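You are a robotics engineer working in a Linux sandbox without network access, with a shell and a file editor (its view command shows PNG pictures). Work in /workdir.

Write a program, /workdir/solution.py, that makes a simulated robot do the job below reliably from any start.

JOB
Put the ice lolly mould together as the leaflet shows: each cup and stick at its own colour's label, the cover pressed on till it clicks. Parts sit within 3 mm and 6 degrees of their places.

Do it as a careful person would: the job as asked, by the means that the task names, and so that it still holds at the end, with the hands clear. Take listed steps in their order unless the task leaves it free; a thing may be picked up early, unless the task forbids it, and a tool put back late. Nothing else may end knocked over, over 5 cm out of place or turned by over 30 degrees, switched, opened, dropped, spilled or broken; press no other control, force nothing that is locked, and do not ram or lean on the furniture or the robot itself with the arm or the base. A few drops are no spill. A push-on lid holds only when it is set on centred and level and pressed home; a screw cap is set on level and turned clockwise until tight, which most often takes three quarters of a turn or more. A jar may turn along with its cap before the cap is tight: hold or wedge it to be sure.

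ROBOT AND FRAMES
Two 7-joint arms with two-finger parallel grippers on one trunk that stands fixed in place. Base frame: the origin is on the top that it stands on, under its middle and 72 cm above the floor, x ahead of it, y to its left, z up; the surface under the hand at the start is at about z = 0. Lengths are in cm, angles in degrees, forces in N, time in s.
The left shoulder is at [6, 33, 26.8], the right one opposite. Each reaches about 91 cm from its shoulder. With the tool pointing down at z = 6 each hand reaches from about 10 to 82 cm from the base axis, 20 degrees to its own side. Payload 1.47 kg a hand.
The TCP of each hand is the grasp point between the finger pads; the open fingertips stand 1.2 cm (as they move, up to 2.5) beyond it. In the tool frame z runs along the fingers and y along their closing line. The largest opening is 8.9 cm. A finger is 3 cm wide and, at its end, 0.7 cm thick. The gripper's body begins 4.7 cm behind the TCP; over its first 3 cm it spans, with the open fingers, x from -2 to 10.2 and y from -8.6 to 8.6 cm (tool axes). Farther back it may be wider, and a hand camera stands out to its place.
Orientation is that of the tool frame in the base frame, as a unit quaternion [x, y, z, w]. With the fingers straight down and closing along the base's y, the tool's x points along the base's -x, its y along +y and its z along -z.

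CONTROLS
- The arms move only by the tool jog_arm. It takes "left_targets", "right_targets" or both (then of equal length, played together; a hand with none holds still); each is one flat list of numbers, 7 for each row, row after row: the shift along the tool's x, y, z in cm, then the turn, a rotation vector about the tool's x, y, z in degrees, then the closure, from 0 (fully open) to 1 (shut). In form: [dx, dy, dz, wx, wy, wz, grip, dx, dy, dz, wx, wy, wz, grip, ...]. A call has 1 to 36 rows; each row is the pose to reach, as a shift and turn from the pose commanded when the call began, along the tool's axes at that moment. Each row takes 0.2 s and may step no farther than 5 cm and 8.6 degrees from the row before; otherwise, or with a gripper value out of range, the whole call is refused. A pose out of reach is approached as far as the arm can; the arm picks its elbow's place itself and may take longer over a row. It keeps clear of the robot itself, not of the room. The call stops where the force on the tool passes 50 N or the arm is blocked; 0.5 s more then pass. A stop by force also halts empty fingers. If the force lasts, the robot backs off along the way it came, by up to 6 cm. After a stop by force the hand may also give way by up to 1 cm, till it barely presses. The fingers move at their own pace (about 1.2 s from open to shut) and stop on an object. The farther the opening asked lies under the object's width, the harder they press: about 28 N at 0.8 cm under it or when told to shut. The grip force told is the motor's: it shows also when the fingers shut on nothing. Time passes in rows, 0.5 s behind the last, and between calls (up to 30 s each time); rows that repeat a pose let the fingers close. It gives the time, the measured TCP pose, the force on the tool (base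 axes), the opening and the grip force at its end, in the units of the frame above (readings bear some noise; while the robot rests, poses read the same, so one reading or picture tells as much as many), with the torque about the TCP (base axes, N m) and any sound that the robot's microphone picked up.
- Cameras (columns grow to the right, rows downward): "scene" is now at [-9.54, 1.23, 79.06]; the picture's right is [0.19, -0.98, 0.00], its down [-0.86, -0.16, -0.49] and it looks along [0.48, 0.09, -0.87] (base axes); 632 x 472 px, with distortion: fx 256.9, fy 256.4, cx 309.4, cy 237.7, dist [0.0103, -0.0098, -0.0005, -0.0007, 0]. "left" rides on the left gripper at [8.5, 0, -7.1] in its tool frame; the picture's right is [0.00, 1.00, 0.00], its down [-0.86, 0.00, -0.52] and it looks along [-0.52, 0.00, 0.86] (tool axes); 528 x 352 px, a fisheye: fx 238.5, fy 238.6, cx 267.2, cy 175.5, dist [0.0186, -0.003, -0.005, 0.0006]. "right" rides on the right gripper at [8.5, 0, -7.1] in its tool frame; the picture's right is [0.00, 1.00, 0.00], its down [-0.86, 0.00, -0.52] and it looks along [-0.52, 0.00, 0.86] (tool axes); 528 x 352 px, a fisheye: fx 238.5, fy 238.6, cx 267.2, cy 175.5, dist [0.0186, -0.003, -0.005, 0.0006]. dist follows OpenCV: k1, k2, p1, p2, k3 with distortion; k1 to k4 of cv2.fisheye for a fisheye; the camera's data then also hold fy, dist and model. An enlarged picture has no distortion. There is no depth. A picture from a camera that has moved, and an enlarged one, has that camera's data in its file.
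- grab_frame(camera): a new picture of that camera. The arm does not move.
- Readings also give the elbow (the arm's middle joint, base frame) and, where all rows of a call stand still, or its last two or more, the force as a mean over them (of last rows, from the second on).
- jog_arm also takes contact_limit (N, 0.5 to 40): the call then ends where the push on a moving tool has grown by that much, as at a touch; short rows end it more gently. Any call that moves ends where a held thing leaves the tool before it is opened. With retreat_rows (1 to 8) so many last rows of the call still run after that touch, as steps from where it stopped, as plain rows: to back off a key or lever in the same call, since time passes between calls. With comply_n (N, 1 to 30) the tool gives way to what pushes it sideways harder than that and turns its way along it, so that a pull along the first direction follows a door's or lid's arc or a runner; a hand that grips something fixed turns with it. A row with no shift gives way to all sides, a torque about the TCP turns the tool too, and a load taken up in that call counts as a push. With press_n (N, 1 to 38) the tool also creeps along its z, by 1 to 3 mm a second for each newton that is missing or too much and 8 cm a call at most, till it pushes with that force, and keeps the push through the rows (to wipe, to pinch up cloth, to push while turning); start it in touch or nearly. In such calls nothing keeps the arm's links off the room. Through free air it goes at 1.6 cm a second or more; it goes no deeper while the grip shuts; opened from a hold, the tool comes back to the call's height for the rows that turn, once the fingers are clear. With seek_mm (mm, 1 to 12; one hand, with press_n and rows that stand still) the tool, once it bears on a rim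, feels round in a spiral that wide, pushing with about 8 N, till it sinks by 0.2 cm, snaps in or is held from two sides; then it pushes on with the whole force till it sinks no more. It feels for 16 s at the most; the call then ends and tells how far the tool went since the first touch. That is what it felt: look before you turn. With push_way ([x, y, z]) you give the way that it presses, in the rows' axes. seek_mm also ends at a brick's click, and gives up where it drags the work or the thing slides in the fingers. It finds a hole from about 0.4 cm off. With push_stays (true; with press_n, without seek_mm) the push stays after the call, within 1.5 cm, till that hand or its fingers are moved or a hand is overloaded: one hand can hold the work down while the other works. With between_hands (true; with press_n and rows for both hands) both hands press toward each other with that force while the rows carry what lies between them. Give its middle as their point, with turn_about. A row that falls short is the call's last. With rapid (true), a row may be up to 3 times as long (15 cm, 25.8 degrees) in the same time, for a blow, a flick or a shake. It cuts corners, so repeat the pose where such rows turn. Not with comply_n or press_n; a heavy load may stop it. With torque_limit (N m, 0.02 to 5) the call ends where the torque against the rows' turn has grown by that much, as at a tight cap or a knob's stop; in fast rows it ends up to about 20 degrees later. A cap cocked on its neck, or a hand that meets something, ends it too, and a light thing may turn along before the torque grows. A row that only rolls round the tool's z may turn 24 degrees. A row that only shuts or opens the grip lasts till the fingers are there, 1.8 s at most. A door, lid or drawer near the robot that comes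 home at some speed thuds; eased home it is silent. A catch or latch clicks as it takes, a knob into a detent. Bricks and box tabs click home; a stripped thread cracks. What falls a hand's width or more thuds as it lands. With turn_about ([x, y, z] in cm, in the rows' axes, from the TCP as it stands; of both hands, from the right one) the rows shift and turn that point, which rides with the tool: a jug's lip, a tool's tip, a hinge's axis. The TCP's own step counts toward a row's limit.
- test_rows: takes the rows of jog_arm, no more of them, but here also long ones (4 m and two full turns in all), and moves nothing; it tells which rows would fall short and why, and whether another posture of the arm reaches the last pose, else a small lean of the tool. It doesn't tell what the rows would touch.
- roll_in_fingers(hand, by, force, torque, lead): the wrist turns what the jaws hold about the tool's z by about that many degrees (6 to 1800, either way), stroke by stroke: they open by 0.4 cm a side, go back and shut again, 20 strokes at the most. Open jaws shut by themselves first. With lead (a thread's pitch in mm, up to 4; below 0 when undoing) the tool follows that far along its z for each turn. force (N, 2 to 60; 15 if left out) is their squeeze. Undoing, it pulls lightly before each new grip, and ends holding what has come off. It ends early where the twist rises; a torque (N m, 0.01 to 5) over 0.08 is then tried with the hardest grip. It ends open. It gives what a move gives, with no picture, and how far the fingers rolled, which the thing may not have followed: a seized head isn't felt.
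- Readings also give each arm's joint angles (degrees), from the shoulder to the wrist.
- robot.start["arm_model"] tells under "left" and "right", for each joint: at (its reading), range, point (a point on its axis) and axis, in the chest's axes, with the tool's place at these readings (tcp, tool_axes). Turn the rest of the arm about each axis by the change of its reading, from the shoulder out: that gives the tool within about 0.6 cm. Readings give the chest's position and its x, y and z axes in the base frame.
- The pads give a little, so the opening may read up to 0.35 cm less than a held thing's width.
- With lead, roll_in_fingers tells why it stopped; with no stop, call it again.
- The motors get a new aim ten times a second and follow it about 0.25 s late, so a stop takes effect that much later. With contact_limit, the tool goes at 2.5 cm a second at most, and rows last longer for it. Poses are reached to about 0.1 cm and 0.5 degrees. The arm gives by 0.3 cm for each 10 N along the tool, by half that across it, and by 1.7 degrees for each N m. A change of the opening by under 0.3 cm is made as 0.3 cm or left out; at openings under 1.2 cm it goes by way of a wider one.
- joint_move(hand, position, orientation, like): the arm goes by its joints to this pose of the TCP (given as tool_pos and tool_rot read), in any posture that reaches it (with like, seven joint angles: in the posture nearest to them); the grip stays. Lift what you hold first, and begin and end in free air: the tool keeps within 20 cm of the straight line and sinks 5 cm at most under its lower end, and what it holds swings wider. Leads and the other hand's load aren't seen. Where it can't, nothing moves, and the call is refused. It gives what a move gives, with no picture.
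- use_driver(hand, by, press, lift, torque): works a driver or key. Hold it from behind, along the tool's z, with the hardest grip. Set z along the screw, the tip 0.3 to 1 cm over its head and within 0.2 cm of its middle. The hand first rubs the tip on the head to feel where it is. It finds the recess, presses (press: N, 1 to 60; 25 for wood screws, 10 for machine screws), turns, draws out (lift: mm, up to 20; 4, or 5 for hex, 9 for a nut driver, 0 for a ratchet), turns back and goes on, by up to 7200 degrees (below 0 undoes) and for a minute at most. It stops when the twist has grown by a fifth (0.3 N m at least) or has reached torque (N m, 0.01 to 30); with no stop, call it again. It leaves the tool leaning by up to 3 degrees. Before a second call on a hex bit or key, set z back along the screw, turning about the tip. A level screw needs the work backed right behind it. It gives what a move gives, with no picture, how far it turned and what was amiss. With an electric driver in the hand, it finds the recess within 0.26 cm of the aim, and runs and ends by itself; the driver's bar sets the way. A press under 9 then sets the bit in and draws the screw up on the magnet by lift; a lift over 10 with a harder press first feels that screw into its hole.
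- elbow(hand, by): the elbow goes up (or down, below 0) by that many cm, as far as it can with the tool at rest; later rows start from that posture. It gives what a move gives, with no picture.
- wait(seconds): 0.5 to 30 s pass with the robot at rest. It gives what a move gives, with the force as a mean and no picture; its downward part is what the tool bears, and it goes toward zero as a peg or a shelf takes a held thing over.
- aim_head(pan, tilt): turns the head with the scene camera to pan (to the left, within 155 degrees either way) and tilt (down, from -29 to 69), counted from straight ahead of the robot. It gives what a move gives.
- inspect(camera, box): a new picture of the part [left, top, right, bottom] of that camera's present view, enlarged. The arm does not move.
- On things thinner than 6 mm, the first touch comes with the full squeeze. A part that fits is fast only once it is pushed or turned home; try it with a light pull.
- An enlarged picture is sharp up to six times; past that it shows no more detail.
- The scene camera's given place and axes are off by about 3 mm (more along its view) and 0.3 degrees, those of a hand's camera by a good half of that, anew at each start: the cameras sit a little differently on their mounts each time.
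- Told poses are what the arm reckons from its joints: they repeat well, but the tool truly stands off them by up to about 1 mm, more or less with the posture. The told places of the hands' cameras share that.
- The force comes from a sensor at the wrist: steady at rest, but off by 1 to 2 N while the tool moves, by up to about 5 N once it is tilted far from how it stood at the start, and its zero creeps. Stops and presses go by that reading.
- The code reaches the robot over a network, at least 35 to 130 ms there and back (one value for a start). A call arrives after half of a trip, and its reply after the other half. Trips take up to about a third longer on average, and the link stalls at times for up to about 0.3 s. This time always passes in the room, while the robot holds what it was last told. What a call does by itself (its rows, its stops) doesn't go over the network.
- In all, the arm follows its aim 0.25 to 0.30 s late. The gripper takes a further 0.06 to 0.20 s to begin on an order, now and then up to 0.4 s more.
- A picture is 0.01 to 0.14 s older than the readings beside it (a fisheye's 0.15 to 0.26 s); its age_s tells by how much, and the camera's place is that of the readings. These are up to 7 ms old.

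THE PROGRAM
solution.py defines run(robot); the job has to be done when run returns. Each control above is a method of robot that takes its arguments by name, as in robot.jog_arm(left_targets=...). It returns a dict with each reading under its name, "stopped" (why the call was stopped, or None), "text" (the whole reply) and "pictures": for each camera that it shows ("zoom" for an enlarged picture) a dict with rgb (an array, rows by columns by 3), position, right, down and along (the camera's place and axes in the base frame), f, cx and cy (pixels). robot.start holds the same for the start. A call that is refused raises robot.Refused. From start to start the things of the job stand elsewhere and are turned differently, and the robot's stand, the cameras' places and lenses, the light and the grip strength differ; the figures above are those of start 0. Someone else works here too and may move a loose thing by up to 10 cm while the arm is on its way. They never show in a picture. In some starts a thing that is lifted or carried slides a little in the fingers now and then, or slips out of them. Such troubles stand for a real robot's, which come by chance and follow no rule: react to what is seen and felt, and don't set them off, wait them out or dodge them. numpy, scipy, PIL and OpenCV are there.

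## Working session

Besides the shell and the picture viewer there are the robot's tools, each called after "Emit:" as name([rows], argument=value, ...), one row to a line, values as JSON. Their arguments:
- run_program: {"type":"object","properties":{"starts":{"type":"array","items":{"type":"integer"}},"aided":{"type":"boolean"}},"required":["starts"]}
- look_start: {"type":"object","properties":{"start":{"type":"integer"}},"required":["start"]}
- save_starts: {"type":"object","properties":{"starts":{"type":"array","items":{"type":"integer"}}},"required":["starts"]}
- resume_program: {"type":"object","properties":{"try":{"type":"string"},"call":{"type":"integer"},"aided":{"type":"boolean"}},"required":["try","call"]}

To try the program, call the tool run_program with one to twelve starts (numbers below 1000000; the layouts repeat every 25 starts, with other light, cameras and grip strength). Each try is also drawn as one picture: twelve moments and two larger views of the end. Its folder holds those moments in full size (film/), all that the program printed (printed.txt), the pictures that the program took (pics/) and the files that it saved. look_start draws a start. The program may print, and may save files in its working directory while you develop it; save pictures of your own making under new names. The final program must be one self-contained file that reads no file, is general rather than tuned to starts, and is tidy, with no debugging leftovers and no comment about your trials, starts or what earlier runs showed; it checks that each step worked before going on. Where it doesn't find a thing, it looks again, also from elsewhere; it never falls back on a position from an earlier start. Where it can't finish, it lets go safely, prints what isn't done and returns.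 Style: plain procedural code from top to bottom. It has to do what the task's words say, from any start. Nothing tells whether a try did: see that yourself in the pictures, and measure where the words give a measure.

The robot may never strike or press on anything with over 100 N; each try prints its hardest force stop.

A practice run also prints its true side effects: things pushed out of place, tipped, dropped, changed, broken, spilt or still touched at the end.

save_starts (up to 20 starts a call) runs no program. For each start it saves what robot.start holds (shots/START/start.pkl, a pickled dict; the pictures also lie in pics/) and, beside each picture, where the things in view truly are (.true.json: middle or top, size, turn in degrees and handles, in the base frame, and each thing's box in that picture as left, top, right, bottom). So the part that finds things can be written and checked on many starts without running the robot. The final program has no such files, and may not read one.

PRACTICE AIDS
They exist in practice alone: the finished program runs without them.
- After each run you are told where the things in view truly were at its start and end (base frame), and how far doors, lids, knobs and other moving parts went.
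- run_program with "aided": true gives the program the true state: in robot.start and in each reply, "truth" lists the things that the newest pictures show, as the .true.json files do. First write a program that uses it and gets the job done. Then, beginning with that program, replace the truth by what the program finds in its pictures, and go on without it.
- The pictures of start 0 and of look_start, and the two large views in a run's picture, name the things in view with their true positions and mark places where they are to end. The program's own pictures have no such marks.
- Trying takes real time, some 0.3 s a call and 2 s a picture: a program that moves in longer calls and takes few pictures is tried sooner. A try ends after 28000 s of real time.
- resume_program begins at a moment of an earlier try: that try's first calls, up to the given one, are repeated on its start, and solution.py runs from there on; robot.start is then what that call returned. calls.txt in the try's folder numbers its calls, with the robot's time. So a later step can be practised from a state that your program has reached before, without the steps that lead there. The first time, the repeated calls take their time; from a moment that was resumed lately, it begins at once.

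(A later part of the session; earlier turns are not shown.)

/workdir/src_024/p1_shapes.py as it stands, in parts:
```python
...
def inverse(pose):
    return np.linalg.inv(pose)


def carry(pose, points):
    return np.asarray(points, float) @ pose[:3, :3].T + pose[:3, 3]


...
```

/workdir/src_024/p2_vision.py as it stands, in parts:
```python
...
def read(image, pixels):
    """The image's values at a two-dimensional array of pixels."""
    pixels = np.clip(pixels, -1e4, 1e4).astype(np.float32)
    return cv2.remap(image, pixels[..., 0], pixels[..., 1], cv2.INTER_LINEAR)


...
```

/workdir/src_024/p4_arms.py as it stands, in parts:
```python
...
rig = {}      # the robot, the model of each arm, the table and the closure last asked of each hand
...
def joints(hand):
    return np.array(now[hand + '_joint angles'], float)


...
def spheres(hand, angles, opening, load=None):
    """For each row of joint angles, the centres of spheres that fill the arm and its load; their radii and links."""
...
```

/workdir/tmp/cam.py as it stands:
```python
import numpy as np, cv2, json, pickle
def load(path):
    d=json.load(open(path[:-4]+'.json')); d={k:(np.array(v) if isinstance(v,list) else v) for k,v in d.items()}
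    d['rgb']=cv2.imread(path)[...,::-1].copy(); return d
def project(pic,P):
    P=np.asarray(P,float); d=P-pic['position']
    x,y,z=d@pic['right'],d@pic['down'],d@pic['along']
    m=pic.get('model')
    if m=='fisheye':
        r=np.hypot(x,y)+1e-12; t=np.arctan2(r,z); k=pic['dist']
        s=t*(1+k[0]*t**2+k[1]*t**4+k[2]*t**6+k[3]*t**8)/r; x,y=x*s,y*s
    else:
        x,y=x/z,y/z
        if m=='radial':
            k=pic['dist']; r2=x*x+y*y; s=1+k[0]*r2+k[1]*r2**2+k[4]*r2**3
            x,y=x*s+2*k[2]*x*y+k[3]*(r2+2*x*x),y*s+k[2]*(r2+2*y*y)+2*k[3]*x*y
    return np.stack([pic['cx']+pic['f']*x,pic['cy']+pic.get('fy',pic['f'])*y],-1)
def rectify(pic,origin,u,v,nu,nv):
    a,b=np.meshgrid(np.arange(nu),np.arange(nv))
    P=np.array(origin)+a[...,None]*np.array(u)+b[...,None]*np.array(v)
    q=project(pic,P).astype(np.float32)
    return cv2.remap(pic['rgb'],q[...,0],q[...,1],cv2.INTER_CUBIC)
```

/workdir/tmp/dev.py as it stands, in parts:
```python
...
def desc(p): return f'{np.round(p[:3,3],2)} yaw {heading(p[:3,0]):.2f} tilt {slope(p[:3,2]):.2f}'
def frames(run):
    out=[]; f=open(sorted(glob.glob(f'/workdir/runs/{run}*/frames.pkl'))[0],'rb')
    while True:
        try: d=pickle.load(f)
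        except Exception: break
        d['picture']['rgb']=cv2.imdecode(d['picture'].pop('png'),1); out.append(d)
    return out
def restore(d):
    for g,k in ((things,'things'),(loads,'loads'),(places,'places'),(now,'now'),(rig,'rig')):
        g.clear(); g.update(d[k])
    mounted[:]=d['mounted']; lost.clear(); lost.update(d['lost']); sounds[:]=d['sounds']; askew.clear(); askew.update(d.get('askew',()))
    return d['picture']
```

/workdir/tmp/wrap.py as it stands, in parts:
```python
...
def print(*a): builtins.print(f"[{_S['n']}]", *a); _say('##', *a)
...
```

View /workdir/tmp/a.png

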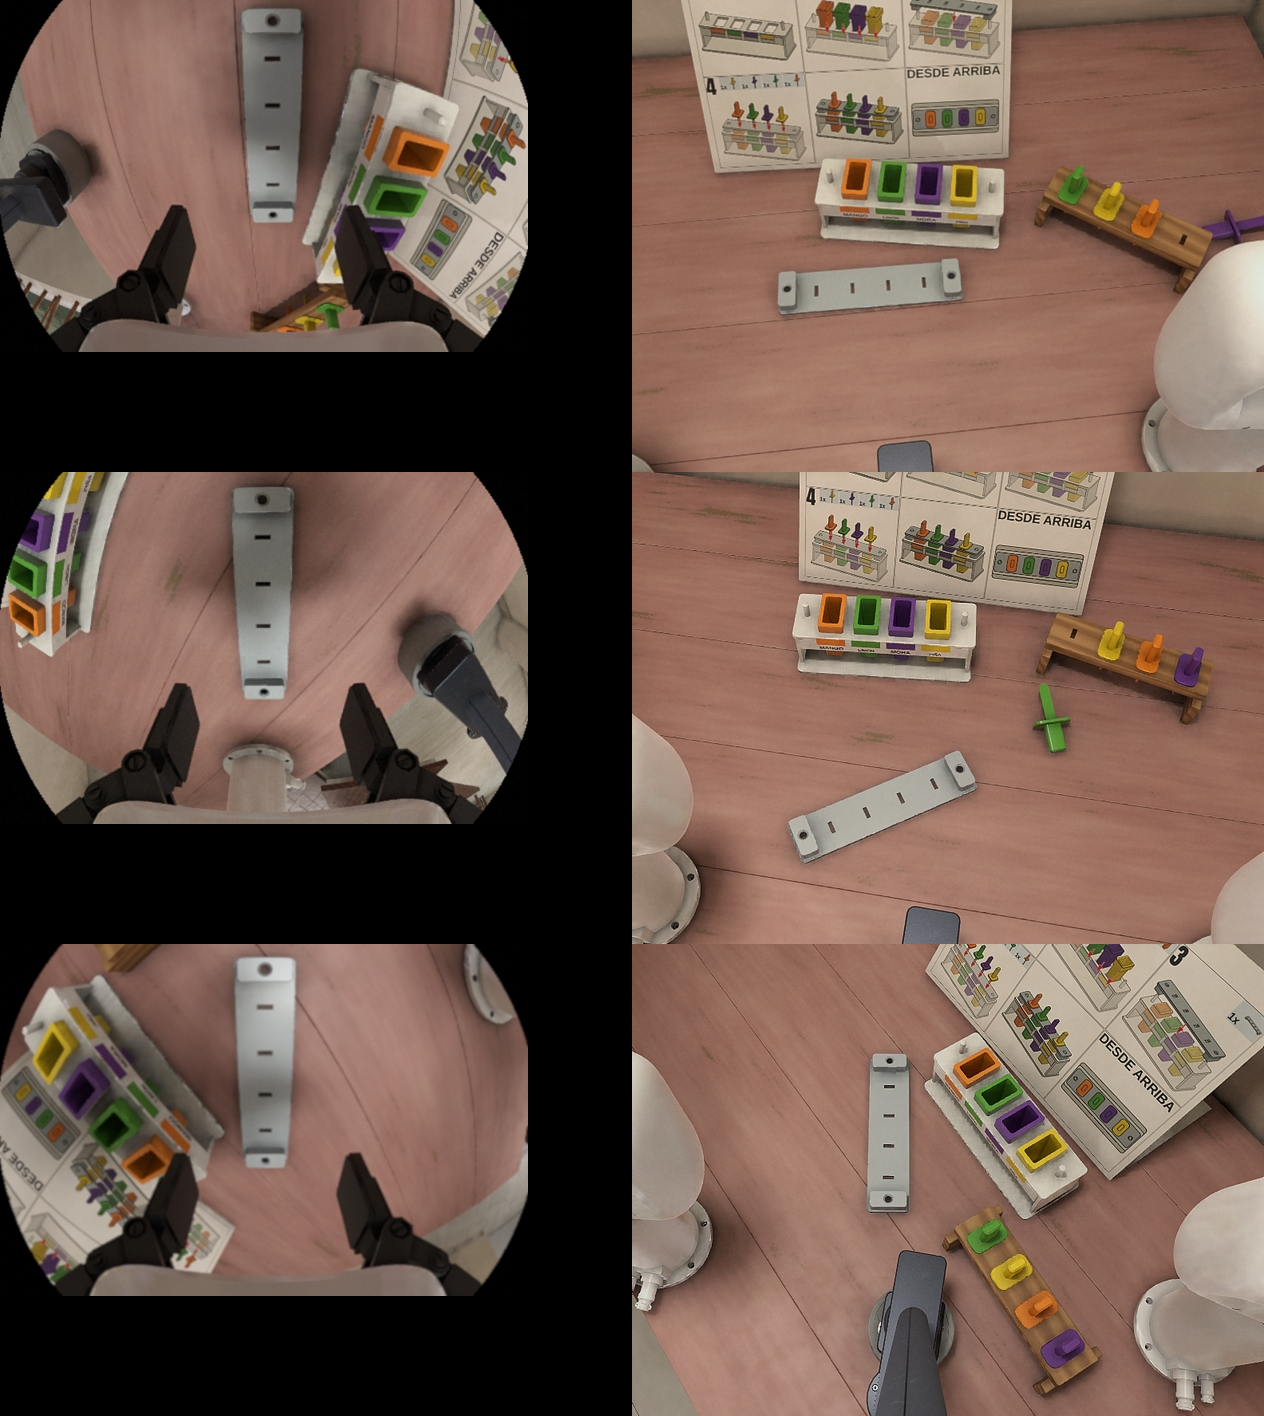

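```bash
cd /workdir && grep -n -A75 -B28 "fingers met something on their way to the cover" runs/024_start206/log.txt | grep -v "locate .* stick" | cut -c1-220
```

```text
596-303 picture #63 right zoom f 505
597-      refit rack (28.61 -7.58 0.08 yaw -137.7 tilt 0.0) share 0.97 moved 0.08 0.3 err 0.11 0.22 0.08 ang 0.3 truetilt 0
598-      refit rack (28.61 -7.58 0.08 yaw -137.7 tilt 0.0) share 0.97 moved 0.08 0.3 err 0.11 0.22 0.08 ang 0.3 truetilt 0
599-304 t556 jog_arm right (33.68 -3.00 17.69 yaw 42.1 tilt 179.6) w 5.54 F [0.0, -0.6, -0.4] q [53, -8, -5, 134, -1, 54, 6]   
600-305 t563 jog_arm right (33.77 -3.01 9.42 yaw 42.1 tilt 179.7) w 5.54 F [0.3, -0.5, 0.1] q [52, 1, -4, 140, 0, 39, 6] guarded stopped in row 28 (right hand): the force on the tool changed by as mu 
601-306 t564 jog_arm right (33.77 -3.01 9.42 yaw 41.6 tilt 179.7) w 7.57 F [0.1, -0.5, -0.5] q [52, 1, -4, 140, 0, 39, 6]   
602-307 t566 jog_arm right (33.67 -3.04 16.21 yaw 41.1 tilt 179.6) w 7.57 F [0.1, -0.6, -0.5] q [51, -7, -4, 136, -1, 51, 7]   
603-308 picture #64 right zoom f 319
604---- check_place orange cup
605-      refit rack (28.73 -7.46 0.11 yaw -137.8 tilt 0.0) share 0.93 moved 0.17 0.1 err 0.13 0.34 0.11 ang 0.2 truetilt 0
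606-      fit orange (33.92 -2.75 0.76 yaw -138.1 tilt 1.4) share 1.00 step [-0.11 -0.01 -0.14] [ 0.3  1.4 -0.3] err 0.13 0.30 -0.04 ang 1.4 truetilt 0
607---- mount cover
608---- pick_up cover
609-309 t569 joint_move left (37.55 32.99 61.03 yaw -149.7 tilt 179.9) w 6.44 F [0.3, -0.6, -0.1] q [-20, 0, 19, 46, 0, 135, -150] dq 17  
610-310 t571 joint_move left (33.37 17.21 61.07 yaw -179.9 tilt 180.0) w 6.44 F [0.3, -0.5, -0.1] q [-4, 0, 33, 46, 0, 135, -150] dq 34  
611-311 t573 joint_move right (27.68 11.00 16.85 yaw 40.1 tilt 171.0) w 7.57 F [0.2, -0.4, -0.6] q [53, 14, 11, 108, -1, 67, 24] dq 1  
612-312 t575 joint_move right (16.55 21.52 16.84 yaw 38.1 tilt 160.0) w 7.57 F [0.0, -0.4, -0.6] q [58, 35, 23, 81, 0, 82, 40] dq 0  
613-313 t576 jog_arm right (16.60 21.48 16.82 yaw 38.0 tilt 160.0) w 7.57 F [0.0, -0.4, -0.6] q [58, 34, 23, 81, 0, 82, 40]   
614-314 picture #65 right wide f 238
615-      locate cover (15.70 21.18 -0.01 yaw -142.3 tilt 0.0) share 0.84 err 0.10 0.28 -0.01 ang 0.3 truetilt 0 0.3s
616-315 t577 jog_arm right (16.11 21.45 13.02 yaw 38.0 tilt 160.0) w 7.57 F [0.1, -0.6, -0.4] q [58, 36, 22, 84, 0, 77, 40]   
617-316 t581 jog_arm right (16.13 21.53 7.84 yaw 38.0 tilt 160.0) w 7.57 F [0.1, -0.7, -0.6] q [58, 40, 22, 87, -1, 70, 40] guarded  
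618-317 picture #66 right zoom f 259
619-      refit cover (15.70 21.13 -0.01 yaw -142.2 tilt 0.0) share 0.91 moved 0.05 0.1 err 0.10 0.23 -0.01 ang 0.2 truetilt 0
620-      refit cover (15.70 21.13 -0.01 yaw -142.2 tilt 0.0) share 0.91 moved 0.05 0.1 err 0.10 0.23 -0.01 ang 0.2 truetilt 0
621-318 t582 jog_arm right (16.13 21.52 7.83 yaw 38.0 tilt 160.0) w 7.57 F [0.3, -0.5, -0.6] q [58, 40, 22, 87, -1, 70, 40]   
622-319 t585 jog_arm right (16.08 21.44 4.14 yaw 38.0 tilt 160.0) w 7.57 F [0.1, -0.3, -0.5] q [59, 43, 21, 88, -2, 66, 39] guarded off [-0.04 -0.01  0.87] [0.1 0.2 0.1]  
623-320 t586 jog_arm right (17.16 22.29 8.80 yaw 38.0 tilt 160.0) w 7.57 F [-0.2, -0.6, -1.0] q [58, 41, 21, 83, -2, 73, 39]  off [-0.01  0.02  0.9 ] [ 0.1  0.  -0. ]  
624:## Trying again: the fingers met something on their way to the cover.
625-321 t588 jog_arm right (17.12 22.31 17.46 yaw 38.0 tilt 160.0) w 7.57 F [0.1, -0.5, -0.8] q [58, 36, 22, 77, 0, 84, 40]  off [-0.04  0.02  0.9 ] [-0.1 -0.   0. ]  
626---- mount cover
627---- pick_up cover
628-322 t593 joint_move left (30.18 12.68 61.06 yaw 169.9 tilt 180.0) w 6.44 F [0.3, -0.3, -0.1] q [1, 0, 38, 46, 0, 135, -150] dq 39  
629-323 t596 joint_move right (28.04 13.76 21.14 yaw 90.3 tilt 108.7) w 7.57 F [0.2, -0.3, -0.9] q [36, 55, 16, 59, 38, 119, -28] dq 1  
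630-324 t598 joint_move right (15.72 21.18 16.74 yaw -142.2 tilt 135.2) w 7.57 F [0.1, -0.6, -0.8] q [60, 60, 24, 43, 8, 115, -138] dq 3  
631-325 t600 jog_arm right (15.73 21.17 16.79 yaw -142.2 tilt 135.2) w 7.57 F [-0.1, -0.5, -0.7] q [60, 60, 24, 43, 8, 115, -138]   
632-326 picture #67 right wide f 238
633-      locate cover (15.74 20.94 0.02 yaw -142.3 tilt 0.0) share 0.94 err 0.14 0.04 0.02 ang 0.3 truetilt 0 0.7s
634-327 t601 jog_arm right (15.78 20.94 13.01 yaw -142.2 tilt 135.2) w 7.57 F [-0.2, -0.2, -0.5] q [58, 60, 24, 49, 7, 109, -140]   
635-328 t604 jog_arm right (15.76 20.92 7.73 yaw -142.3 tilt 135.1) w 7.57 F [0.3, -0.4, -0.4] q [58, 63, 23, 52, 6, 103, -142] guarded  
636-329 picture #68 right zoom f 305
637-      refit cover (15.76 20.96 0.04 yaw -142.3 tilt 0.0) share 0.82 moved 0.03 0.0 err 0.16 0.06 0.04 ang 0.3 truetilt 0
638-      refit cover (15.76 20.96 0.04 yaw -142.3 tilt 0.0) share 0.82 moved 0.03 0.0 err 0.16 0.06 0.04 ang 0.3 truetilt 0
639-330 t605 jog_arm right (15.75 20.93 7.76 yaw -142.2 tilt 135.2) w 7.57 F [0.1, -0.2, -0.6] q [58, 63, 23, 53, 6, 103, -142]   
640-331 t608 jog_arm right (15.76 20.98 3.34 yaw -142.2 tilt 135.2) w 7.57 F [-0.1, -0.4, -0.7] q [59, 67, 23, 52, 4, 100, -143] guarded  
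641-332 t610 jog_arm right (15.76 20.98 3.35 yaw -142.2 tilt 135.2) w 5.62 F [0.1, -0.5, -0.3] q [59, 67, 23, 52, 4, 100, -143]   
642-333 t612 jog_arm right (15.76 20.98 17.80 yaw -142.2 tilt 135.2) w 5.62 F [0.0, -0.4, -1.6] q [59, 60, 26, 42, 6, 116, -137]   
643---- hand_over right
644---- set_down right
645-334 t614 joint_move left (35.67 22.22 61.10 yaw -170.2 tilt 179.7) w 6.44 F [0.2, -0.6, -0.3] q [-8, 0, 28, 45, 0, 135, -150] dq 28  
646-335 t615 joint_move right (23.41 16.10 17.87 yaw -142.2 tilt 135.2) w 5.62 F [0.2, 0.1, -1.4] q [50, 55, 25, 51, 4, 116, -145] dq 1  
647-336 t622 jog_arm right (23.40 16.10 3.36 yaw -142.2 tilt 135.2) w 5.62 F [0.5, -0.4, -1.5] q [50, 63, 22, 60, 1, 100, -150] guarded stopped in row 31 (right hand): the force on the tool changed by as mu 
648-337 t624 jog_arm right (23.40 16.09 3.35 yaw -142.2 tilt 135.2) w 7.64 F [0.4, -0.6, -0.8] q [50, 63, 22, 60, 1, 100, -150]   
649-338 t626 jog_arm right (23.41 16.09 16.17 yaw -142.2 tilt 135.2) w 7.64 F [0.1, -0.4, -1.1] q [49, 55, 25, 53, 3, 114, -146]   
650-## Trying again: the cover has to be gripped anew to pass it on.
651---- mount cover
652---- survey cover
653-339 t628 joint_move right (32.60 -5.89 44.49 yaw -170.6 tilt 143.4) w 7.64 F [0.2, -0.5, -0.9] q [38, 20, 4, 55, 8, 141, -147] dq 3  
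654-340 t629 joint_move right (36.88 -25.68 60.58 yaw 160.1 tilt 175.9) w 7.64 F [0.2, -0.1, -0.7] q [18, 3, -8, 42, 5, 138, -147] dq 9  
655-341 t631 joint_move right (22.70 -39.12 74.09 yaw 121.9 tilt 150.0) w 7.64 F [0.5, -0.6, -0.5] q [-15, -13, 0, 26, -3, 137, -144] dq 5  
656-342 picture #69 scene zoom f 612
657-343 picture #70 scene zoom f 629
658-344 picture #71 scene zoom f 714
659-      locate rack (29.17 -7.50 0.10 yaw -138.5 tilt 0.0) share 0.86 err 0.57 0.30 0.10 ang 0.5 truetilt 0 0.6s
660-      locate rack (29.07 -7.42 0.09 yaw -137.8 tilt 0.1) share 0.93 err 0.47 0.38 0.09 ang 0.2 truetilt 0 0.5s
661-      locate rack (29.14 -7.45 -0.01 yaw -137.8 tilt 0.0) share 0.93 err 0.54 0.35 -0.01 ang 0.2 truetilt 0 0.6s
662-      locate wood stand (6.89 -11.90 -0.02 yaw -139.3 tilt 0.0) share 0.76  0.3s
663-      locate wood stand (6.85 -11.82 -0.01 yaw -139.9 tilt 0.0) share 0.73  0.3s
664-      locate cover (28.49 -7.58 6.99 yaw -137.3 tilt 0.0) share 0.59 err 5.19 -23.58 6.99 ang 4.7 truetilt 0 0.3s
665-      locate cover (23.85 16.35 -0.00 yaw -142.0 tilt 0.0) share 0.86 err 0.55 0.35 -0.00 ang 0.0 truetilt 0 0.3s
666-      locate cover (23.85 16.33 0.00 yaw -142.0 tilt 0.0) share 0.87 err 0.55 0.33 0.00 ang 0.0 truetilt 0 0.3s
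675---- pick_up cover
676-345 t643 joint_move left (35.70 14.50 50.07 yaw -102.3 tilt 176.7) w 6.44 F [0.2, -0.7, -0.4] q [7, -15, 20, 85, 2, 110, -75] dq 0  
677-346 t645 joint_move left (31.68 12.95 34.44 yaw -32.4 tilt 177.0) w 6.44 F [0.0, -0.5, -0.1] q [21, -30, 14, 125, 4, 85, 1] dq 0  
678-347 t648 joint_move left (23.77 16.35 16.40 yaw 38.1 tilt 179.9) w 6.44 F [0.1, -0.2, -0.2] q [35, -45, 8, 164, 7, 61, 76] dq 1  
679-348 t649 jog_arm left (23.79 16.35 16.42 yaw 38.0 tilt 179.9) w 7.57 F [0.1, -0.4, -0.1] q [35, -45, 8, 164, 7, 61, 75]   
680-349 picture #72 left wide f 238
681-      locate cover (23.42 16.03 -0.01 yaw -142.5 tilt 0.0) share 0.89 err 0.12 0.03 -0.01 ang 0.5 truetilt 0 0.6s
682-350 t651 jog_arm left (23.40 16.01 12.95 yaw 37.6 tilt 179.9) w 7.57 F [0.2, -0.7, -0.4] q [36, -41, 10, 168, 8, 53, 76]   
683-351 t654 jog_arm left (23.43 16.04 7.41 yaw 37.6 tilt 179.9) w 7.57 F [0.1, -0.6, -0.2] q [36, -30, 11, 173, 10, 37, 75] guarded  
684-352 picture #73 left zoom f 288
685-      refit cover (23.50 16.02 0.01 yaw -142.4 tilt 0.0) share 0.95 moved 0.08 0.1 err 0.20 0.02 0.01 ang 0.4 truetilt 0
686-      refit cover (23.50 16.02 0.01 yaw -142.4 tilt 0.0) share 0.95 moved 0.08 0.1 err 0.20 0.02 0.01 ang 0.4 truetilt 0
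687-353 t655 jog_arm left (23.44 16.03 7.44 yaw 37.6 tilt 179.9) w 7.57 F [0.2, -0.6, 0.0] q [36, -30, 11, 173, 10, 37, 75]   
688-354 t658 jog_arm left (23.46 16.02 3.00 yaw 37.6 tilt 179.9) w 7.57 F [0.3, -0.7, 0.0] q [35, -17, 12, 174, 10, 23, 75] guarded  
689-355 t659 jog_arm left (23.46 16.02 3.00 yaw 37.6 tilt 179.9) w 5.62 F [-0.2, -0.2, 0.6] q [35, -17, 13, 174, 10, 23, 75]   
690-356 t662 jog_arm left (23.42 16.04 17.50 yaw 37.6 tilt 179.9) w 5.62 F [0.2, -0.6, -1.0] q [35, -46, 9, 163, 7, 63, 76]   
691-357 t664 joint_move left (27.31 0.33 17.54 yaw 19.3 tilt 179.8) w 5.62 F [0.2, -0.6, -1.0] q [35, -12, 21, 138, 6, 53, 72] dq 1  
692-358 t665 jog_arm left (28.34 -4.11 17.48 yaw 19.3 tilt 179.8) w 7.14 F [0.1, -0.6, -0.2] q [35, -3, 24, 130, 2, 54, 77]   
693-## Trying again: TEST DROP of the cover at u=0.7.
694---- mount cover
695---- survey cover
696-359 t668 joint_move left (48.93 17.38 41.80 yaw 57.2 tilt 179.5) w 7.18 F [0.3, -0.7, -0.4] q [15, -2, 5, 88, 0, 94, 77] dq 8  
697-360 t670 joint_move left (35.71 43.76 61.07 yaw 96.6 tilt 179.9) w 7.14 F [0.3, -0.5, -0.3] q [-5, 0, -15, 45, 0, 135, 77] dq 15  
698-361 picture #74 scene zoom f 612
699-362 picture #75 scene zoom f 629
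```

```bash
cd /workdir && cat runs/024_start200/printed.txt | cut -c1-250; grep -n -A22 -B30 "stopped on its way" runs/024_start200/log.txt | grep -v "locate .* stick" | cut -c1-240 | head -90; sed -n 66,72p runs/024_start200/calls.txt | cut -c1-400; sed -n 317,321p runs/024_start206/calls.txt | cut -c1-500
```

```text
[22] Trying again: TEST DROP of the yellow cup at u=0.5.
[60] Trying again: TEST DROP of the purple cup at u=0.5.
[69] Trying again: the right arm was stopped on its way: stopped (right hand): the arm was blocked (forearm on something outside); the commanded pose is now the measured one.
[78] Trying again: the purple cup or a thing near it has been moved.
[82] Trying again: the purple cup is not where it was.
[82] Trying again: the left arm finds no free way.
[82] Trying again: the left arm finds no free way.
[82] Trying again: the left arm finds no free way.
[82] Trying again: the left arm finds no free way.
[82] Trying again: the left arm finds no free way.
[82] Trying again: the left arm finds no free way.
[82] Trying again: the left arm finds no free way.
[82] Trying again: the left arm finds no free way.
[82] Trying again: the left arm finds no free way.
[82] Trying again: the left arm finds no free way.
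[82] Trying again: the left arm finds no free way.
[82] Giving up: the left arm finds no free way. Not in place: purple cup, green cup, orange cup, cover, yellow stick, purple stick, green stick, orange stick
[86] mounted 1 pictures 22 real 314 sim 199.1
156-65 picture #19 scene zoom f 682
157-66 picture #20 scene zoom f 742
158-      locate rack (39.81 8.94 -0.01 yaw -14.7 tilt 0.0) share 0.93 err 0.11 -0.46 -0.01 ang 0.3 truetilt 0 0.6s
159-      locate rack (39.81 8.95 -0.01 yaw -14.7 tilt 0.0) share 0.94 err 0.11 -0.45 -0.01 ang 0.3 truetilt 0 0.6s
160-      locate rack (39.80 8.95 -0.01 yaw -14.7 tilt 0.0) share 0.93 err 0.10 -0.45 -0.01 ang 0.3 truetilt 0 0.6s
161-      locate wood stand (49.82 -14.63 0.00 yaw -85.0 tilt 0.0) share 0.89  0.3s
162-      locate wood stand (49.83 -14.61 -0.00 yaw -84.9 tilt 0.0) share 0.92  0.3s
163-      locate purple cup (32.52 10.25 0.79 yaw -13.6 tilt 0.0) share 0.38 err 19.85 -12.93 2.03 ang 66.6 truetilt 66 0.2s
164-      locate purple cup (8.99 23.82 1.16 yaw -13.0 tilt 85.4) share 0.88 err 0.41 -0.30 -1.47 ang 21.4 truetilt 66 0.3s
165-      locate purple cup (8.76 23.84 1.15 yaw -12.7 tilt 85.4) share 0.85 err 0.18 -0.25 -1.48 ang 21.3 truetilt 66 0.3s
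166-      locate green cup (35.85 39.94 -0.07 yaw 167.7 tilt 0.0) share 1.00 err 0.15 -0.46 -0.07 ang 0.3 truetilt 0 0.2s
167-      locate green cup (35.86 39.94 -0.08 yaw 167.6 tilt 0.0) share 1.00 err 0.16 -0.46 -0.08 ang 0.4 truetilt 0 0.2s
168-      locate orange cup (30.85 50.75 -0.04 yaw -177.6 tilt 0.0) share 1.00 err 0.05 -0.55 -0.04 ang 0.7 truetilt 0 0.2s
169-      locate orange cup (30.84 50.71 -0.04 yaw -176.7 tilt 0.0) share 1.00 err 0.04 -0.59 -0.04 ang 0.3 truetilt 0 0.2s
170-      locate cover (16.47 15.05 -0.02 yaw -90.4 tilt 0.0) share 0.95 err 0.17 -0.55 -0.02 ang 0.6 truetilt 0 0.2s
171-      locate cover (16.49 15.04 -0.03 yaw -90.6 tilt 0.0) share 0.90 err 0.19 -0.56 -0.03 ang 0.4 truetilt 0 0.3s
172-      locate cover (16.48 15.04 -0.01 yaw -90.7 tilt 0.0) share 0.90 err 0.18 -0.56 -0.01 ang 0.3 truetilt 0 0.3s
182---- pick_up purple cup
183-67 t122 joint_move left (16.21 47.57 74.03 yaw 138.5 tilt 149.8) w 7.06 F [0.4, -1.1, 0.3] q [-52, -15, -1, 30, -1, 135, 84] dq 2  
184-68 t124 joint_move left (6.05 50.84 74.01 yaw 173.8 tilt 150.2) w 7.06 F [-0.3, -0.6, -0.4] q [-88, -13, 0, 26, -2, 137, 84] dq 4  
185-69 t127 joint_move right (31.86 -36.71 72.82 yaw 91.2 tilt 147.8) w 8.89 F [-0.1, 0.0, 0.1] q [47, -20, -15, 47, -31, 123, -85] dq 41 stopped (right hand): the arm was blocked (forearm on something outsid 
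186:## Trying again: the right arm was stopped on its way: stopped (right hand): the arm was blocked (forearm on something outside); the commanded pose is now the measured one.
187---- mount purple cup
188---- pick_up purple cup
189-70 t133 joint_move right (39.53 -9.51 59.62 yaw 127.9 tilt 164.3) w 8.89 F [-0.3, -0.5, 0.0] q [39, 12, 11, 37, -23, 128, -93] dq 1  
190-71 t135 joint_move right (40.87 3.58 39.35 yaw 154.1 tilt 157.0) w 8.89 F [-0.2, -0.3, -0.1] q [33, 46, 37, 24, -15, 135, -101] dq 3  
191-72 t136 joint_move right (40.13 5.46 24.42 yaw 168.4 tilt 117.2) w 8.89 F [0.1, -0.7, -0.4] q [25, 75, 55, 17, 0, 139, -110] dq 7  
192-73 t138 joint_move right (31.77 10.74 25.58 yaw -171.8 tilt 145.0) w 8.89 F [0.5, -0.3, -0.4] q [40, 48, 39, 50, -18, 123, -122] dq 0  
193-74 t139 joint_move right (33.44 4.96 29.91 yaw -154.6 tilt 142.2) w 8.89 F [0.0, 0.2, 0.2] q [54, 20, 17, 83, -30, 107, -136] dq 1  
194-75 t141 joint_move right (37.25 -7.30 33.22 yaw -138.8 tilt 135.3) w 8.89 F [-0.2, 0.1, 0.3] q [68, -8, -4, 117, -42, 91, -150] dq 2  
195-76 t142 joint_move right (11.59 20.73 16.90 yaw -101.3 tilt 159.6) w 8.89 F [0.0, -0.2, 0.4] q [76, 7, 10, 126, -17, 29, -159] dq 1  
196-77 t144 jog_arm right (11.64 20.73 16.90 yaw -101.4 tilt 159.5) w 8.89 F [0.2, -0.2, 0.2] q [76, 6, 10, 126, -17, 29, -159]   
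197-78 picture #21 right wide f 238
198-      locate purple cup (8.51 23.44 2.11 yaw -91.8 tilt 84.1) share 0.58 err 0.02 0.13 -0.42 ang 90.9 truetilt 66 0.2s
199-      locate cover (16.40 15.56 -0.06 yaw -90.6 tilt 0.0) share 0.78 err 0.10 -0.04 -0.06 ang 0.4 truetilt 0 0.3s
200-## Trying again: the purple cup or a thing near it has been moved.
201---- mount purple cup
202---- pick_up purple cup
203-79 t155 joint_move right (42.01 -4.28 28.39 yaw 106.9 tilt 168.2) w 8.89 F [-0.1, -0.5, 0.1] q [50, 6, -13, 99, 4, 87, -71] dq 7  
204-80 t159 joint_move right (19.27 23.11 17.45 yaw -1.6 tilt 145.2) w 8.89 F [0.1, -0.4, -0.1] q [58, 34, 9, 82, 27, 80, 59] dq 0  
205-81 t161 jog_arm right (19.38 23.13 17.47 yaw -1.7 tilt 145.2) w 5.26 F [0.4, -0.2, -0.1] q [58, 34, 9, 82, 27, 80, 59]   
206-82 picture #22 right wide f 238
207-      locate purple cup (7.40 23.74 1.16 yaw -13.0 tilt 85.4) share 0.50 err -1.19 -0.37 -1.47 ang 21.4 truetilt 66 0.2s
208-## Trying again: the purple cup is not where it was.
66 109.4 s inspect
67 122.3 s joint_move
68 123.7 s joint_move
69 126.7 s joint_move
70 132.6 s joint_move
71 135.0 s joint_move
72 136.3 s joint_move
317 582.1 s jog_arm
318 584.6 s jog_arm
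319 585.9 s jog_arm
320 587.5 s jog_arm
321 592.9 s joint_move
```

```bash
cd /workdir && grep -n "joint_move right" runs/024_start200/log.txt | head -8 | cut -c1-200; cat > tmp/v2.py <<'E'
exec(open('tmp/dev.py').read())
F=frames('024_start200'); d=[d for d in F if d['n']<=66][-1]; restore(d)
print('table',desc(rig['table']))
for q in (joints('right'),np.array([47, -20, -15, 47, -31, 123, -85.])):
    c,r,l=spheres('right',q[None],8.9)
    print(q)
    for cc,rr,ll in zip(c[0],r,l):
        if 2<=ll<7: print(ll,cc.round(1),carry(inverse(rig['table']),cc).round(1),rr)
E
python tmp/v2.py; ls runs/024_start200/film
```

```text
7:3 t6 joint_move right (37.89 -20.52 40.33 yaw 157.9 tilt 175.6) w 8.89 F [-0.5, -0.1, 0.4] q [18, -23, 1, 110, 4, 94, -140] dq 3  
8:4 t7 joint_move right (30.71 -17.87 52.47 yaw 140.8 tilt 171.6) w 8.89 F [-0.5, -0.2, -0.2] q [10, -21, 9, 86, 12, 118, -117] dq 0  
9:5 t8 joint_move right (30.19 -25.67 65.29 yaw 116.9 tilt 166.2) w 8.89 F [0.1, -0.1, 0.3] q [4, -18, 5, 58, 6, 127, -104] dq 1  
10:6 t10 joint_move right (23.88 -33.01 73.99 yaw 89.9 tilt 150.3) w 8.89 F [-0.4, 0.1, 0.5] q [-2, -13, 0, 26, 2, 137, -91] dq 4  
185:69 t127 joint_move right (31.86 -36.71 72.82 yaw 91.2 tilt 147.8) w 8.89 F [-0.1, 0.0, 0.1] q [47, -20, -15, 47, -31, 123, -85] dq 41 stopped (right hand): the arm was blocked (forearm on somethin
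189:70 t133 joint_move right (39.53 -9.51 59.62 yaw 127.9 tilt 164.3) w 8.89 F [-0.3, -0.5, 0.0] q [39, 12, 11, 37, -23, 128, -93] dq 1  
190:71 t135 joint_move right (40.87 3.58 39.35 yaw 154.1 tilt 157.0) w 8.89 F [-0.2, -0.3, -0.1] q [33, 46, 37, 24, -15, 135, -101] dq 3  
191:72 t136 joint_move right (40.13 5.46 24.42 yaw 168.4 tilt 117.2) w 8.89 F [0.1, -0.7, -0.4] q [25, 75, 55, 17, 0, 139, -110] dq 7  
table [ 75.  -43.5   0. ] yaw 0.00 tilt 0.00
[ -2.  -14.7   0.2  29.8   1.5 135.2 -90.5]
2 [  2.2 -32.9  41.3] [-72.8  10.6  41.3] 6.2
2 [  1.2 -32.8  45.2] [-73.8  10.7  45.2] 6.2
2 [  0.2 -32.8  49.1] [-74.8  10.7  49.1] 6.2
2 [  3.7 -30.9  56.5] [-71.3  12.6  56.5] 6.1
2 [  3.5 -35.7  56.5] [-71.5   7.8  56.5] 6.1
2 [  3.4 -40.4  56.5] [-71.6   3.1  56.5] 6.1
3 [  3.5 -40.9  56.5] [-71.5   2.6  56.5] 6.0
3 [  1.9 -40.9  60.5] [-73.1   2.6  60.5] 6.0
3 [  0.2 -40.8  64.5] [-74.8   2.7  64.5] 6.0
3 [ -1.4 -40.7  68.5] [-76.4   2.8  68.5] 6.0
3 [ -1.4 -40.7  68.5] [-76.4   2.8  68.5] 6.0
3 [ -1.  -35.8  69.4] [-76.    7.7  69.4] 6.0
3 [ -0.5 -30.8  70.4] [-75.5  12.7  70.4] 6.0
4 [ -0.6 -32.8  70.4] [-75.6  10.7  70.4] 6.0
4 [  0.7 -32.8  75.2] [-74.3  10.7  75.2] 6.0
4 [  2.  -32.8  80. ] [-73.   10.7  80. ] 6.0
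4 [  2.8 -37.4  82.9] [-72.2   6.1  82.9] 5.4
4 [  3.9 -37.4  87.3] [-71.1   6.1  87.3] 5.4
4 [  5.1 -37.4  91.6] [-69.9   6.1  91.6] 5.4
5 [  5.2 -31.4  91.5] [-69.8  12.1  91.5] 5.6
5 [  8.1 -32.2  94.1] [-66.9  11.3  94.1] 5.6
5 [ 11.  -33.   96.6] [-64.   10.5  96.6] 5.6
5 [ 11.  -33.   96.6] [-64.   10.5  96.6] 5.6
5 [ 13.4 -33.   92.5] [-61.6  10.5  92.5] 5.6
5 [ 15.7 -33.   88.3] [-59.3  10.5  88.3] 5.6
[ 47. -20. -15.  47. -31. 123. -85.]
2 [  2.5 -36.8  40.9] [-72.5   6.7  40.9] 6.2
2 [  1.6 -37.8  44.7] [-73.4   5.7  44.7] 6.2
2 [  0.7 -38.8  48.4] [-74.3   4.7  48.4] 6.2
2 [  2.3 -36.1  56.2] [-72.7   7.4  56.2] 6.1
2 [  4.9 -40.1  55.8] [-70.1   3.4  55.8] 6.1
2 [  7.5 -44.1  55.4] [-67.5  -0.6  55.4] 6.1
3 [  7.8 -44.5  55.4] [-67.2  -1.   55.4] 6.0
3 [  7.4 -45.2  59.6] [-67.6  -1.7  59.6] 6.0
3 [  7.  -45.9  63.8] [-68.   -2.4  63.8] 6.0
3 [  6.6 -46.6  68.1] [-68.4  -3.1  68.1] 6.0
3 [  6.6 -46.6  68.1] [-68.4  -3.1  68.1] 6.0
3 [  4.4 -42.2  69.4] [-70.6   1.3  69.4] 6.0
3 [  2.1 -37.8  70.7] [-72.9   5.7  70.7] 6.0
4 [  3.2 -39.5  70.5] [-71.8   4.   70.5] 6.0
4 [  5.3 -38.6  74.9] [-69.7   4.9  74.9] 6.0
4 [  7.5 -37.6  79.4] [-67.5   5.9  79.4] 6.0
4 [  9.2 -41.5  82.7] [-65.8   2.   82.7] 5.4
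4 [ 11.1 -40.7  86.7] [-63.9   2.8  86.7] 5.4
4 [ 13.1 -39.8  90.7] [-61.9   3.7  90.7] 5.4
5 [ 12.5 -33.9  89.6] [-62.5   9.6  89.6] 5.6
5 [ 15.5 -34.   92.3] [-59.5   9.5  92.3] 5.6
5 [ 18.4 -34.1  94.9] [-56.6   9.4  94.9] 5.6
5 [ 18.4 -34.1  94.9] [-56.6   9.4  94.9] 5.6
5 [ 20.8 -34.5  90.9] [-54.2   9.   90.9] 5.6
5 [ 23.3 -34.9  86.8] [-51.7   8.6  86.8] 5.6
00_0s.png
01_17s.png
02_31s.png
03_42s.png
04_59s.png
05_73s.png
06_81s.png
07_94s.png
08_106s.png
09_133s.png
10_155s.png
11_199s.png
```

View /workdir/runs/024_start200/film.png

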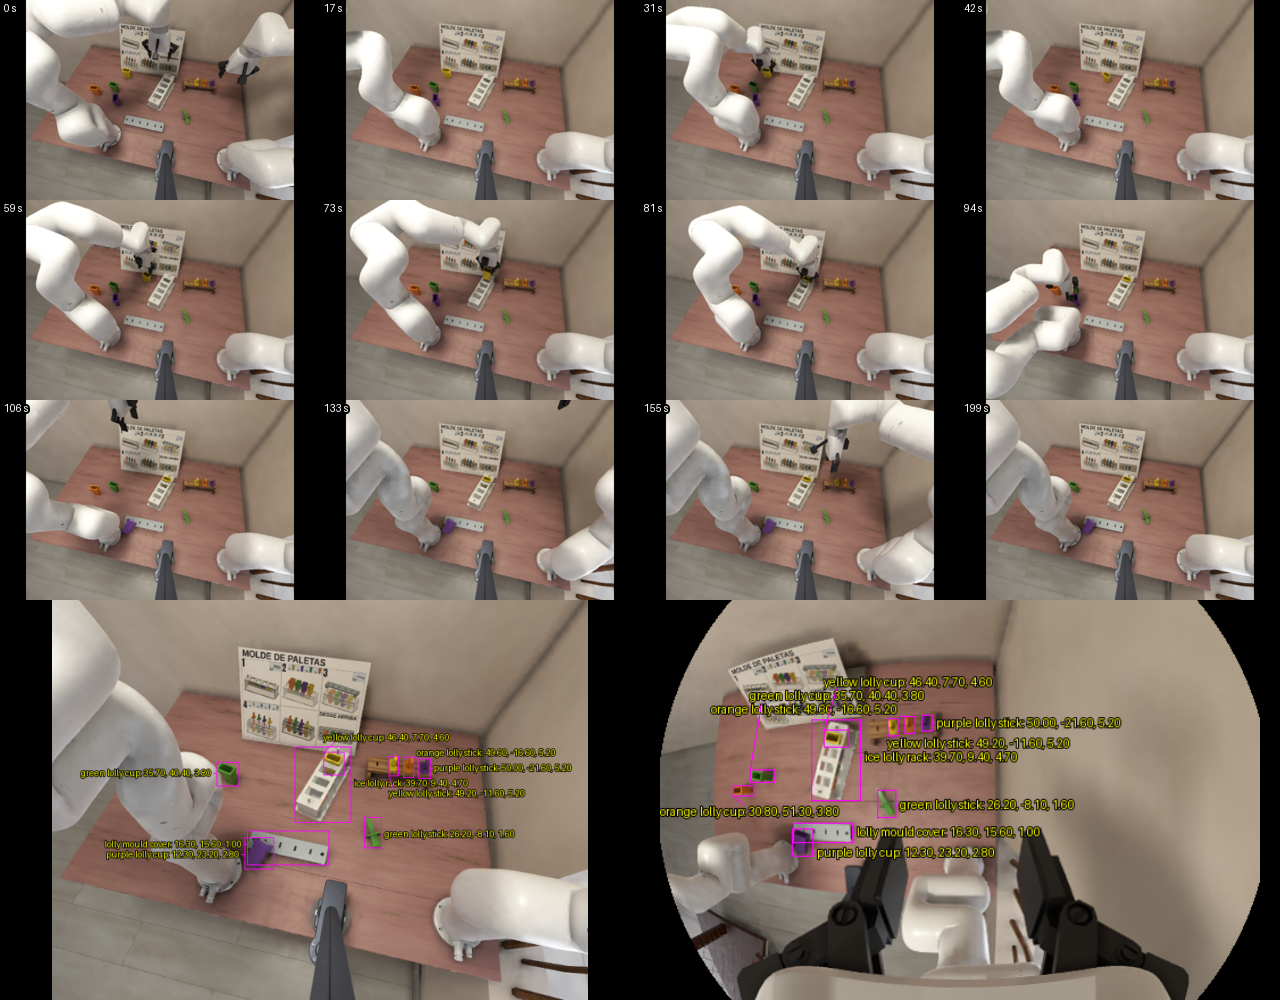

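```bash
cd /workdir && cat tmp/fake.py; grep -h "stopped on its way" runs/0{15,16,17,23,24}*/printed.txt | cut -c1-200; python - <<'E'
import glob,re
import numpy as np
rows=[]
for f in sorted(glob.glob('runs/0[12]*/log.txt')):
    prev={}
    for l in open(f):
        m=re.match(r'(\d+) t\d+ (joint_move|jog_arm) (\w+) .* q (\[.*?\]) (?:dq (\d+))?',l)
        if m:
            q=eval(m[4])
            if m[5]: rows.append((int(m[5]),f[5:-8],m[1],m[3],prev.get(m[3]),q))
            prev[m[3]]=q
print(len(rows)); a=np.array([r[0] for r in rows]); print(np.percentile(a,[50,80,90,95,99]))
for r in sorted([r for r in rows if abs(r[5][1])>6],key=lambda r:-r[0])[:25]: print(*r)
E
```

```text
exec(open('/workdir/tmp/dev.py').read())
np.set_printoptions(precision=1,suppress=True,linewidth=200)
def put(hand,q):
    p=links(rig[hand],q[None])[0,7]
    now[hand+'_joint angles']=list(q); now[hand+'_tool_pos']=list(p[:3,3]); now[hand+'_tool_rot']=Rotation.from_matrix(p[:3,:3]).as_quat(); rig[hand]['aim']=p
stat={'calls':0,'room':9}
def travel(hand,goal):
    r=route(hand,goal); put(hand,goal); stat['calls']+=sum(1+int((np.abs(b-a)/[45,45,45,45,70,70,180]).max()) for a,b in zip(r,r[1:]))
    if len(r)>4: print('   long route',hand,len(r))
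def slide(hand,goal,pace=2,**k):
    if hand in loads and k:
        low=carry(goal@loads[hand][1],np.vstack([b['points'] for b in SHAPES[kind_of(loads[hand][0])]['solids']]))[:,2].min()
        if low<0: goal=shift(z=-low)@goal
    q=joints(hand)[None]; a=tool(hand)
    for g in np.linspace(a,goal,4)[1:] if apart(a,goal)[1]<3 else [goal]:
        u,_,vt=np.linalg.svd(g[:3,:3]); g=g.copy(); g[:3,:3]=u@vt
        q,ok=solve(rig[hand],q,g[None],10)
    if not ok[0]: print('   slide not ok',hand,q,goal[:3,3])
    put(hand,q[0]); stat['calls']+=1
    room=clearance(hand,q,width(hand))[0][0]
    if room<0: print('   arm room',hand,room)
    return {'stopped':None}
def set_opening(hand,w): now[hand+'_grip_width']=float(np.clip(w,0,OPEN))
def close_on(hand,name,grip,across):
    now[hand+'_grip_width']=across; rig[hand]['holding']=across; loads[hand]=name,inverse(grip)
    log.append(f"{name}:{hand[0]}{slope(-tool(hand)[:3,2]):.0f}"+('' if across==TOP_GRIPS[kind_of(name)][0][1] else f'/{across}')+('F' if joints(hand)[5]<0 else '')+(f"[{tool(other(hand))[:3,2]}]" if len(loads)>1 else ''))
take_picture=lambda *a:None
sight=lambda p,n:True
look_round=lambda p,n:None
refit=lambda p,n,pose,r,f=0:(pose,1)
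check_grip=lambda h,c:True
fit=lambda p,s,pose,*a,**k:(pose,1)
check_place=lambda p,n:None
has_clicked=lambda:True
def survey(n): lost.discard(n)
if os.path.exists('/workdir/tmp/fake_extra.py'): exec(open('/workdir/tmp/fake_extra.py').read())
for s in [int(a) for a in sys.argv[1:]] or range(25):
    st=start_of(s); now.clear(); now.update(st); things.clear(); things.update({k:v for k,v in truth_things(s).items() if k!='stand'}); loads.clear(); mounted.clear(); lost.clear()
    if s==6: things['purple stick']=on_table(0.5,-17,-139)@shift(z=.6)
    rig.update(random=np.random.default_rng(0),table=find_table(st['pictures']['scene']),setbacks=0)
    for h in HANDS: rig[h]=model_arm(h); rig[h]['aim']=tool(h)
    places['cover']=shift(z=7)
    for c,x in zip(('orange','green','purple','yellow'),HOLES): places[c+' cup']=shift(x,0,.8); places[c+' stick']=shift(x,0,3.75)
    log=[]; t0=time.time(); stat['calls']=0
    for h in HANDS: park(h)
    for n in PARTS:
        if n not in things: print('   unknown',n); continue
        try: persist(mount,n)
        except Setback as e: print('   FAIL',n,e); loads.clear()
    print(s,' '.join(log).replace(' cup','C').replace(' stick','S').replace('yellow','y').replace('purple','p').replace('green','g').replace('orange','o'),stat['calls'],round(time.time()-t0),flush=True)
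[85] Trying again: the left arm was stopped on its way: stopped (left hand): the held thing left the tool; the commanded pose is now the measured one.
[69] Trying again: the right arm was stopped on its way: stopped (right hand): the arm was blocked (forearm on something outside); the commanded pose is now the measured one.
[209] Trying again: the right arm was stopped on its way: None.
4988
[ 2.  5. 10. 16. 28.]
241 023_start106 102 left [14, -4, -50, 71, 40, 86, -26] [138, -36, -105, 52, -162, -42, -108]
72 024_start206 122 left [44, 2, -3, 148, -11, -13, -1] [111, 58, -76, 150, -12, -90, 56]
59 024_start206 99 left [7, -31, 10, 154, 6, 56, 76] [9, -45, 6, 168, 26, 50, 29]
42 023_start158 85 left [-28, -49, -1, 155, -1, 74, -4] [-28, -49, -1, 155, -1, 74, -4]
41 024_start200 69 right [-2, -13, 0, 26, 2, 137, -91] [47, -20, -15, 47, -31, 123, -85]
35 017_start29 129 right [36, -10, 6, 137, 1, 53, -19] [35, -17, 19, 142, 8, 54, 46]
34 024_start213 170 right [43, 26, 11, 87, -2, 70, -80] [55, 34, 7, 75, 2, 74, -55]
24 024_start202 210 right [69, 27, -7, 148, -107, 148, 120] [62, 27, -6, 149, -104, 150, 119]
23 023_start163 24 left [-4, -51, 6, 136, 4, 97, 34] [12, -36, 5, 127, 6, 94, 38]
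13 017_start35 235 right [38, -22, 22, 37, -24, 144, -96] [36, 7, 22, 49, -13, 114, -44]
12 015_start3 87 left [3, -18, -4, 135, -2, 63, -21] [23, -20, 0, 136, -1, 64, -38]
11 023_start195 74 right [-31, -14, 0, 29, 1, 136, 142] [-11, 7, 18, 44, 1, 131, 101]
10 016_start15 100 right [3, -34, 33, 19, -25, 114, -150] [6, -40, 44, 17, -34, 107, -150]
10 024_start206 453 right [73, -6, -17, 66, -25, 77, -108] [67, -7, -20, 33, -21, 94, -112]
9 011_start0 219 right [13, -5, 27, 24, -13, 96, 153] [7, 7, 21, 51, 10, 104, 148]
9 024_start208 444 right [10, -15, -1, 30, 0, 135, 145] [-22, -8, 46, 16, -4, 140, 161]
8 011_start3 6 right [10, -20, -4, 62, -2, 118, -154] [8, -14, -1, 28, -5, 136, -148]
8 012_start5 5 right [10, -21, -4, 65, -2, 116, -154] [8, -14, 0, 28, -5, 136, -148]
8 014_start5 5 right [9, -21, -4, 65, -2, 116, -154] [8, -16, -1, 31, -5, 134, -148]
8 015_start3 139 left [5, 16, -5, 94, 36, 116, 40] [-1, 8, -10, 69, 19, 126, 39]
8 015_start5 5 right [10, -21, -5, 65, -2, 116, -154] [8, -16, 0, 31, -6, 134, -148]
8 016_start0 219 right [50, -4, 10, 51, -1, 66, -35] [39, -16, 16, 29, 6, 67, -46]
8 016_start15 99 right [6, -28, 25, 26, -22, 120, -147] [3, -34, 33, 19, -25, 114, -150]
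8 016_start22 23 left [-11, -17, 0, 70, 0, 107, -148] [-12, -16, -1, 32, -5, 134, -145]
8 016_start22 225 left [52, 29, 7, 86, 16, 12, 30] [66, 10, 0, 121, 11, -16, 17]
```

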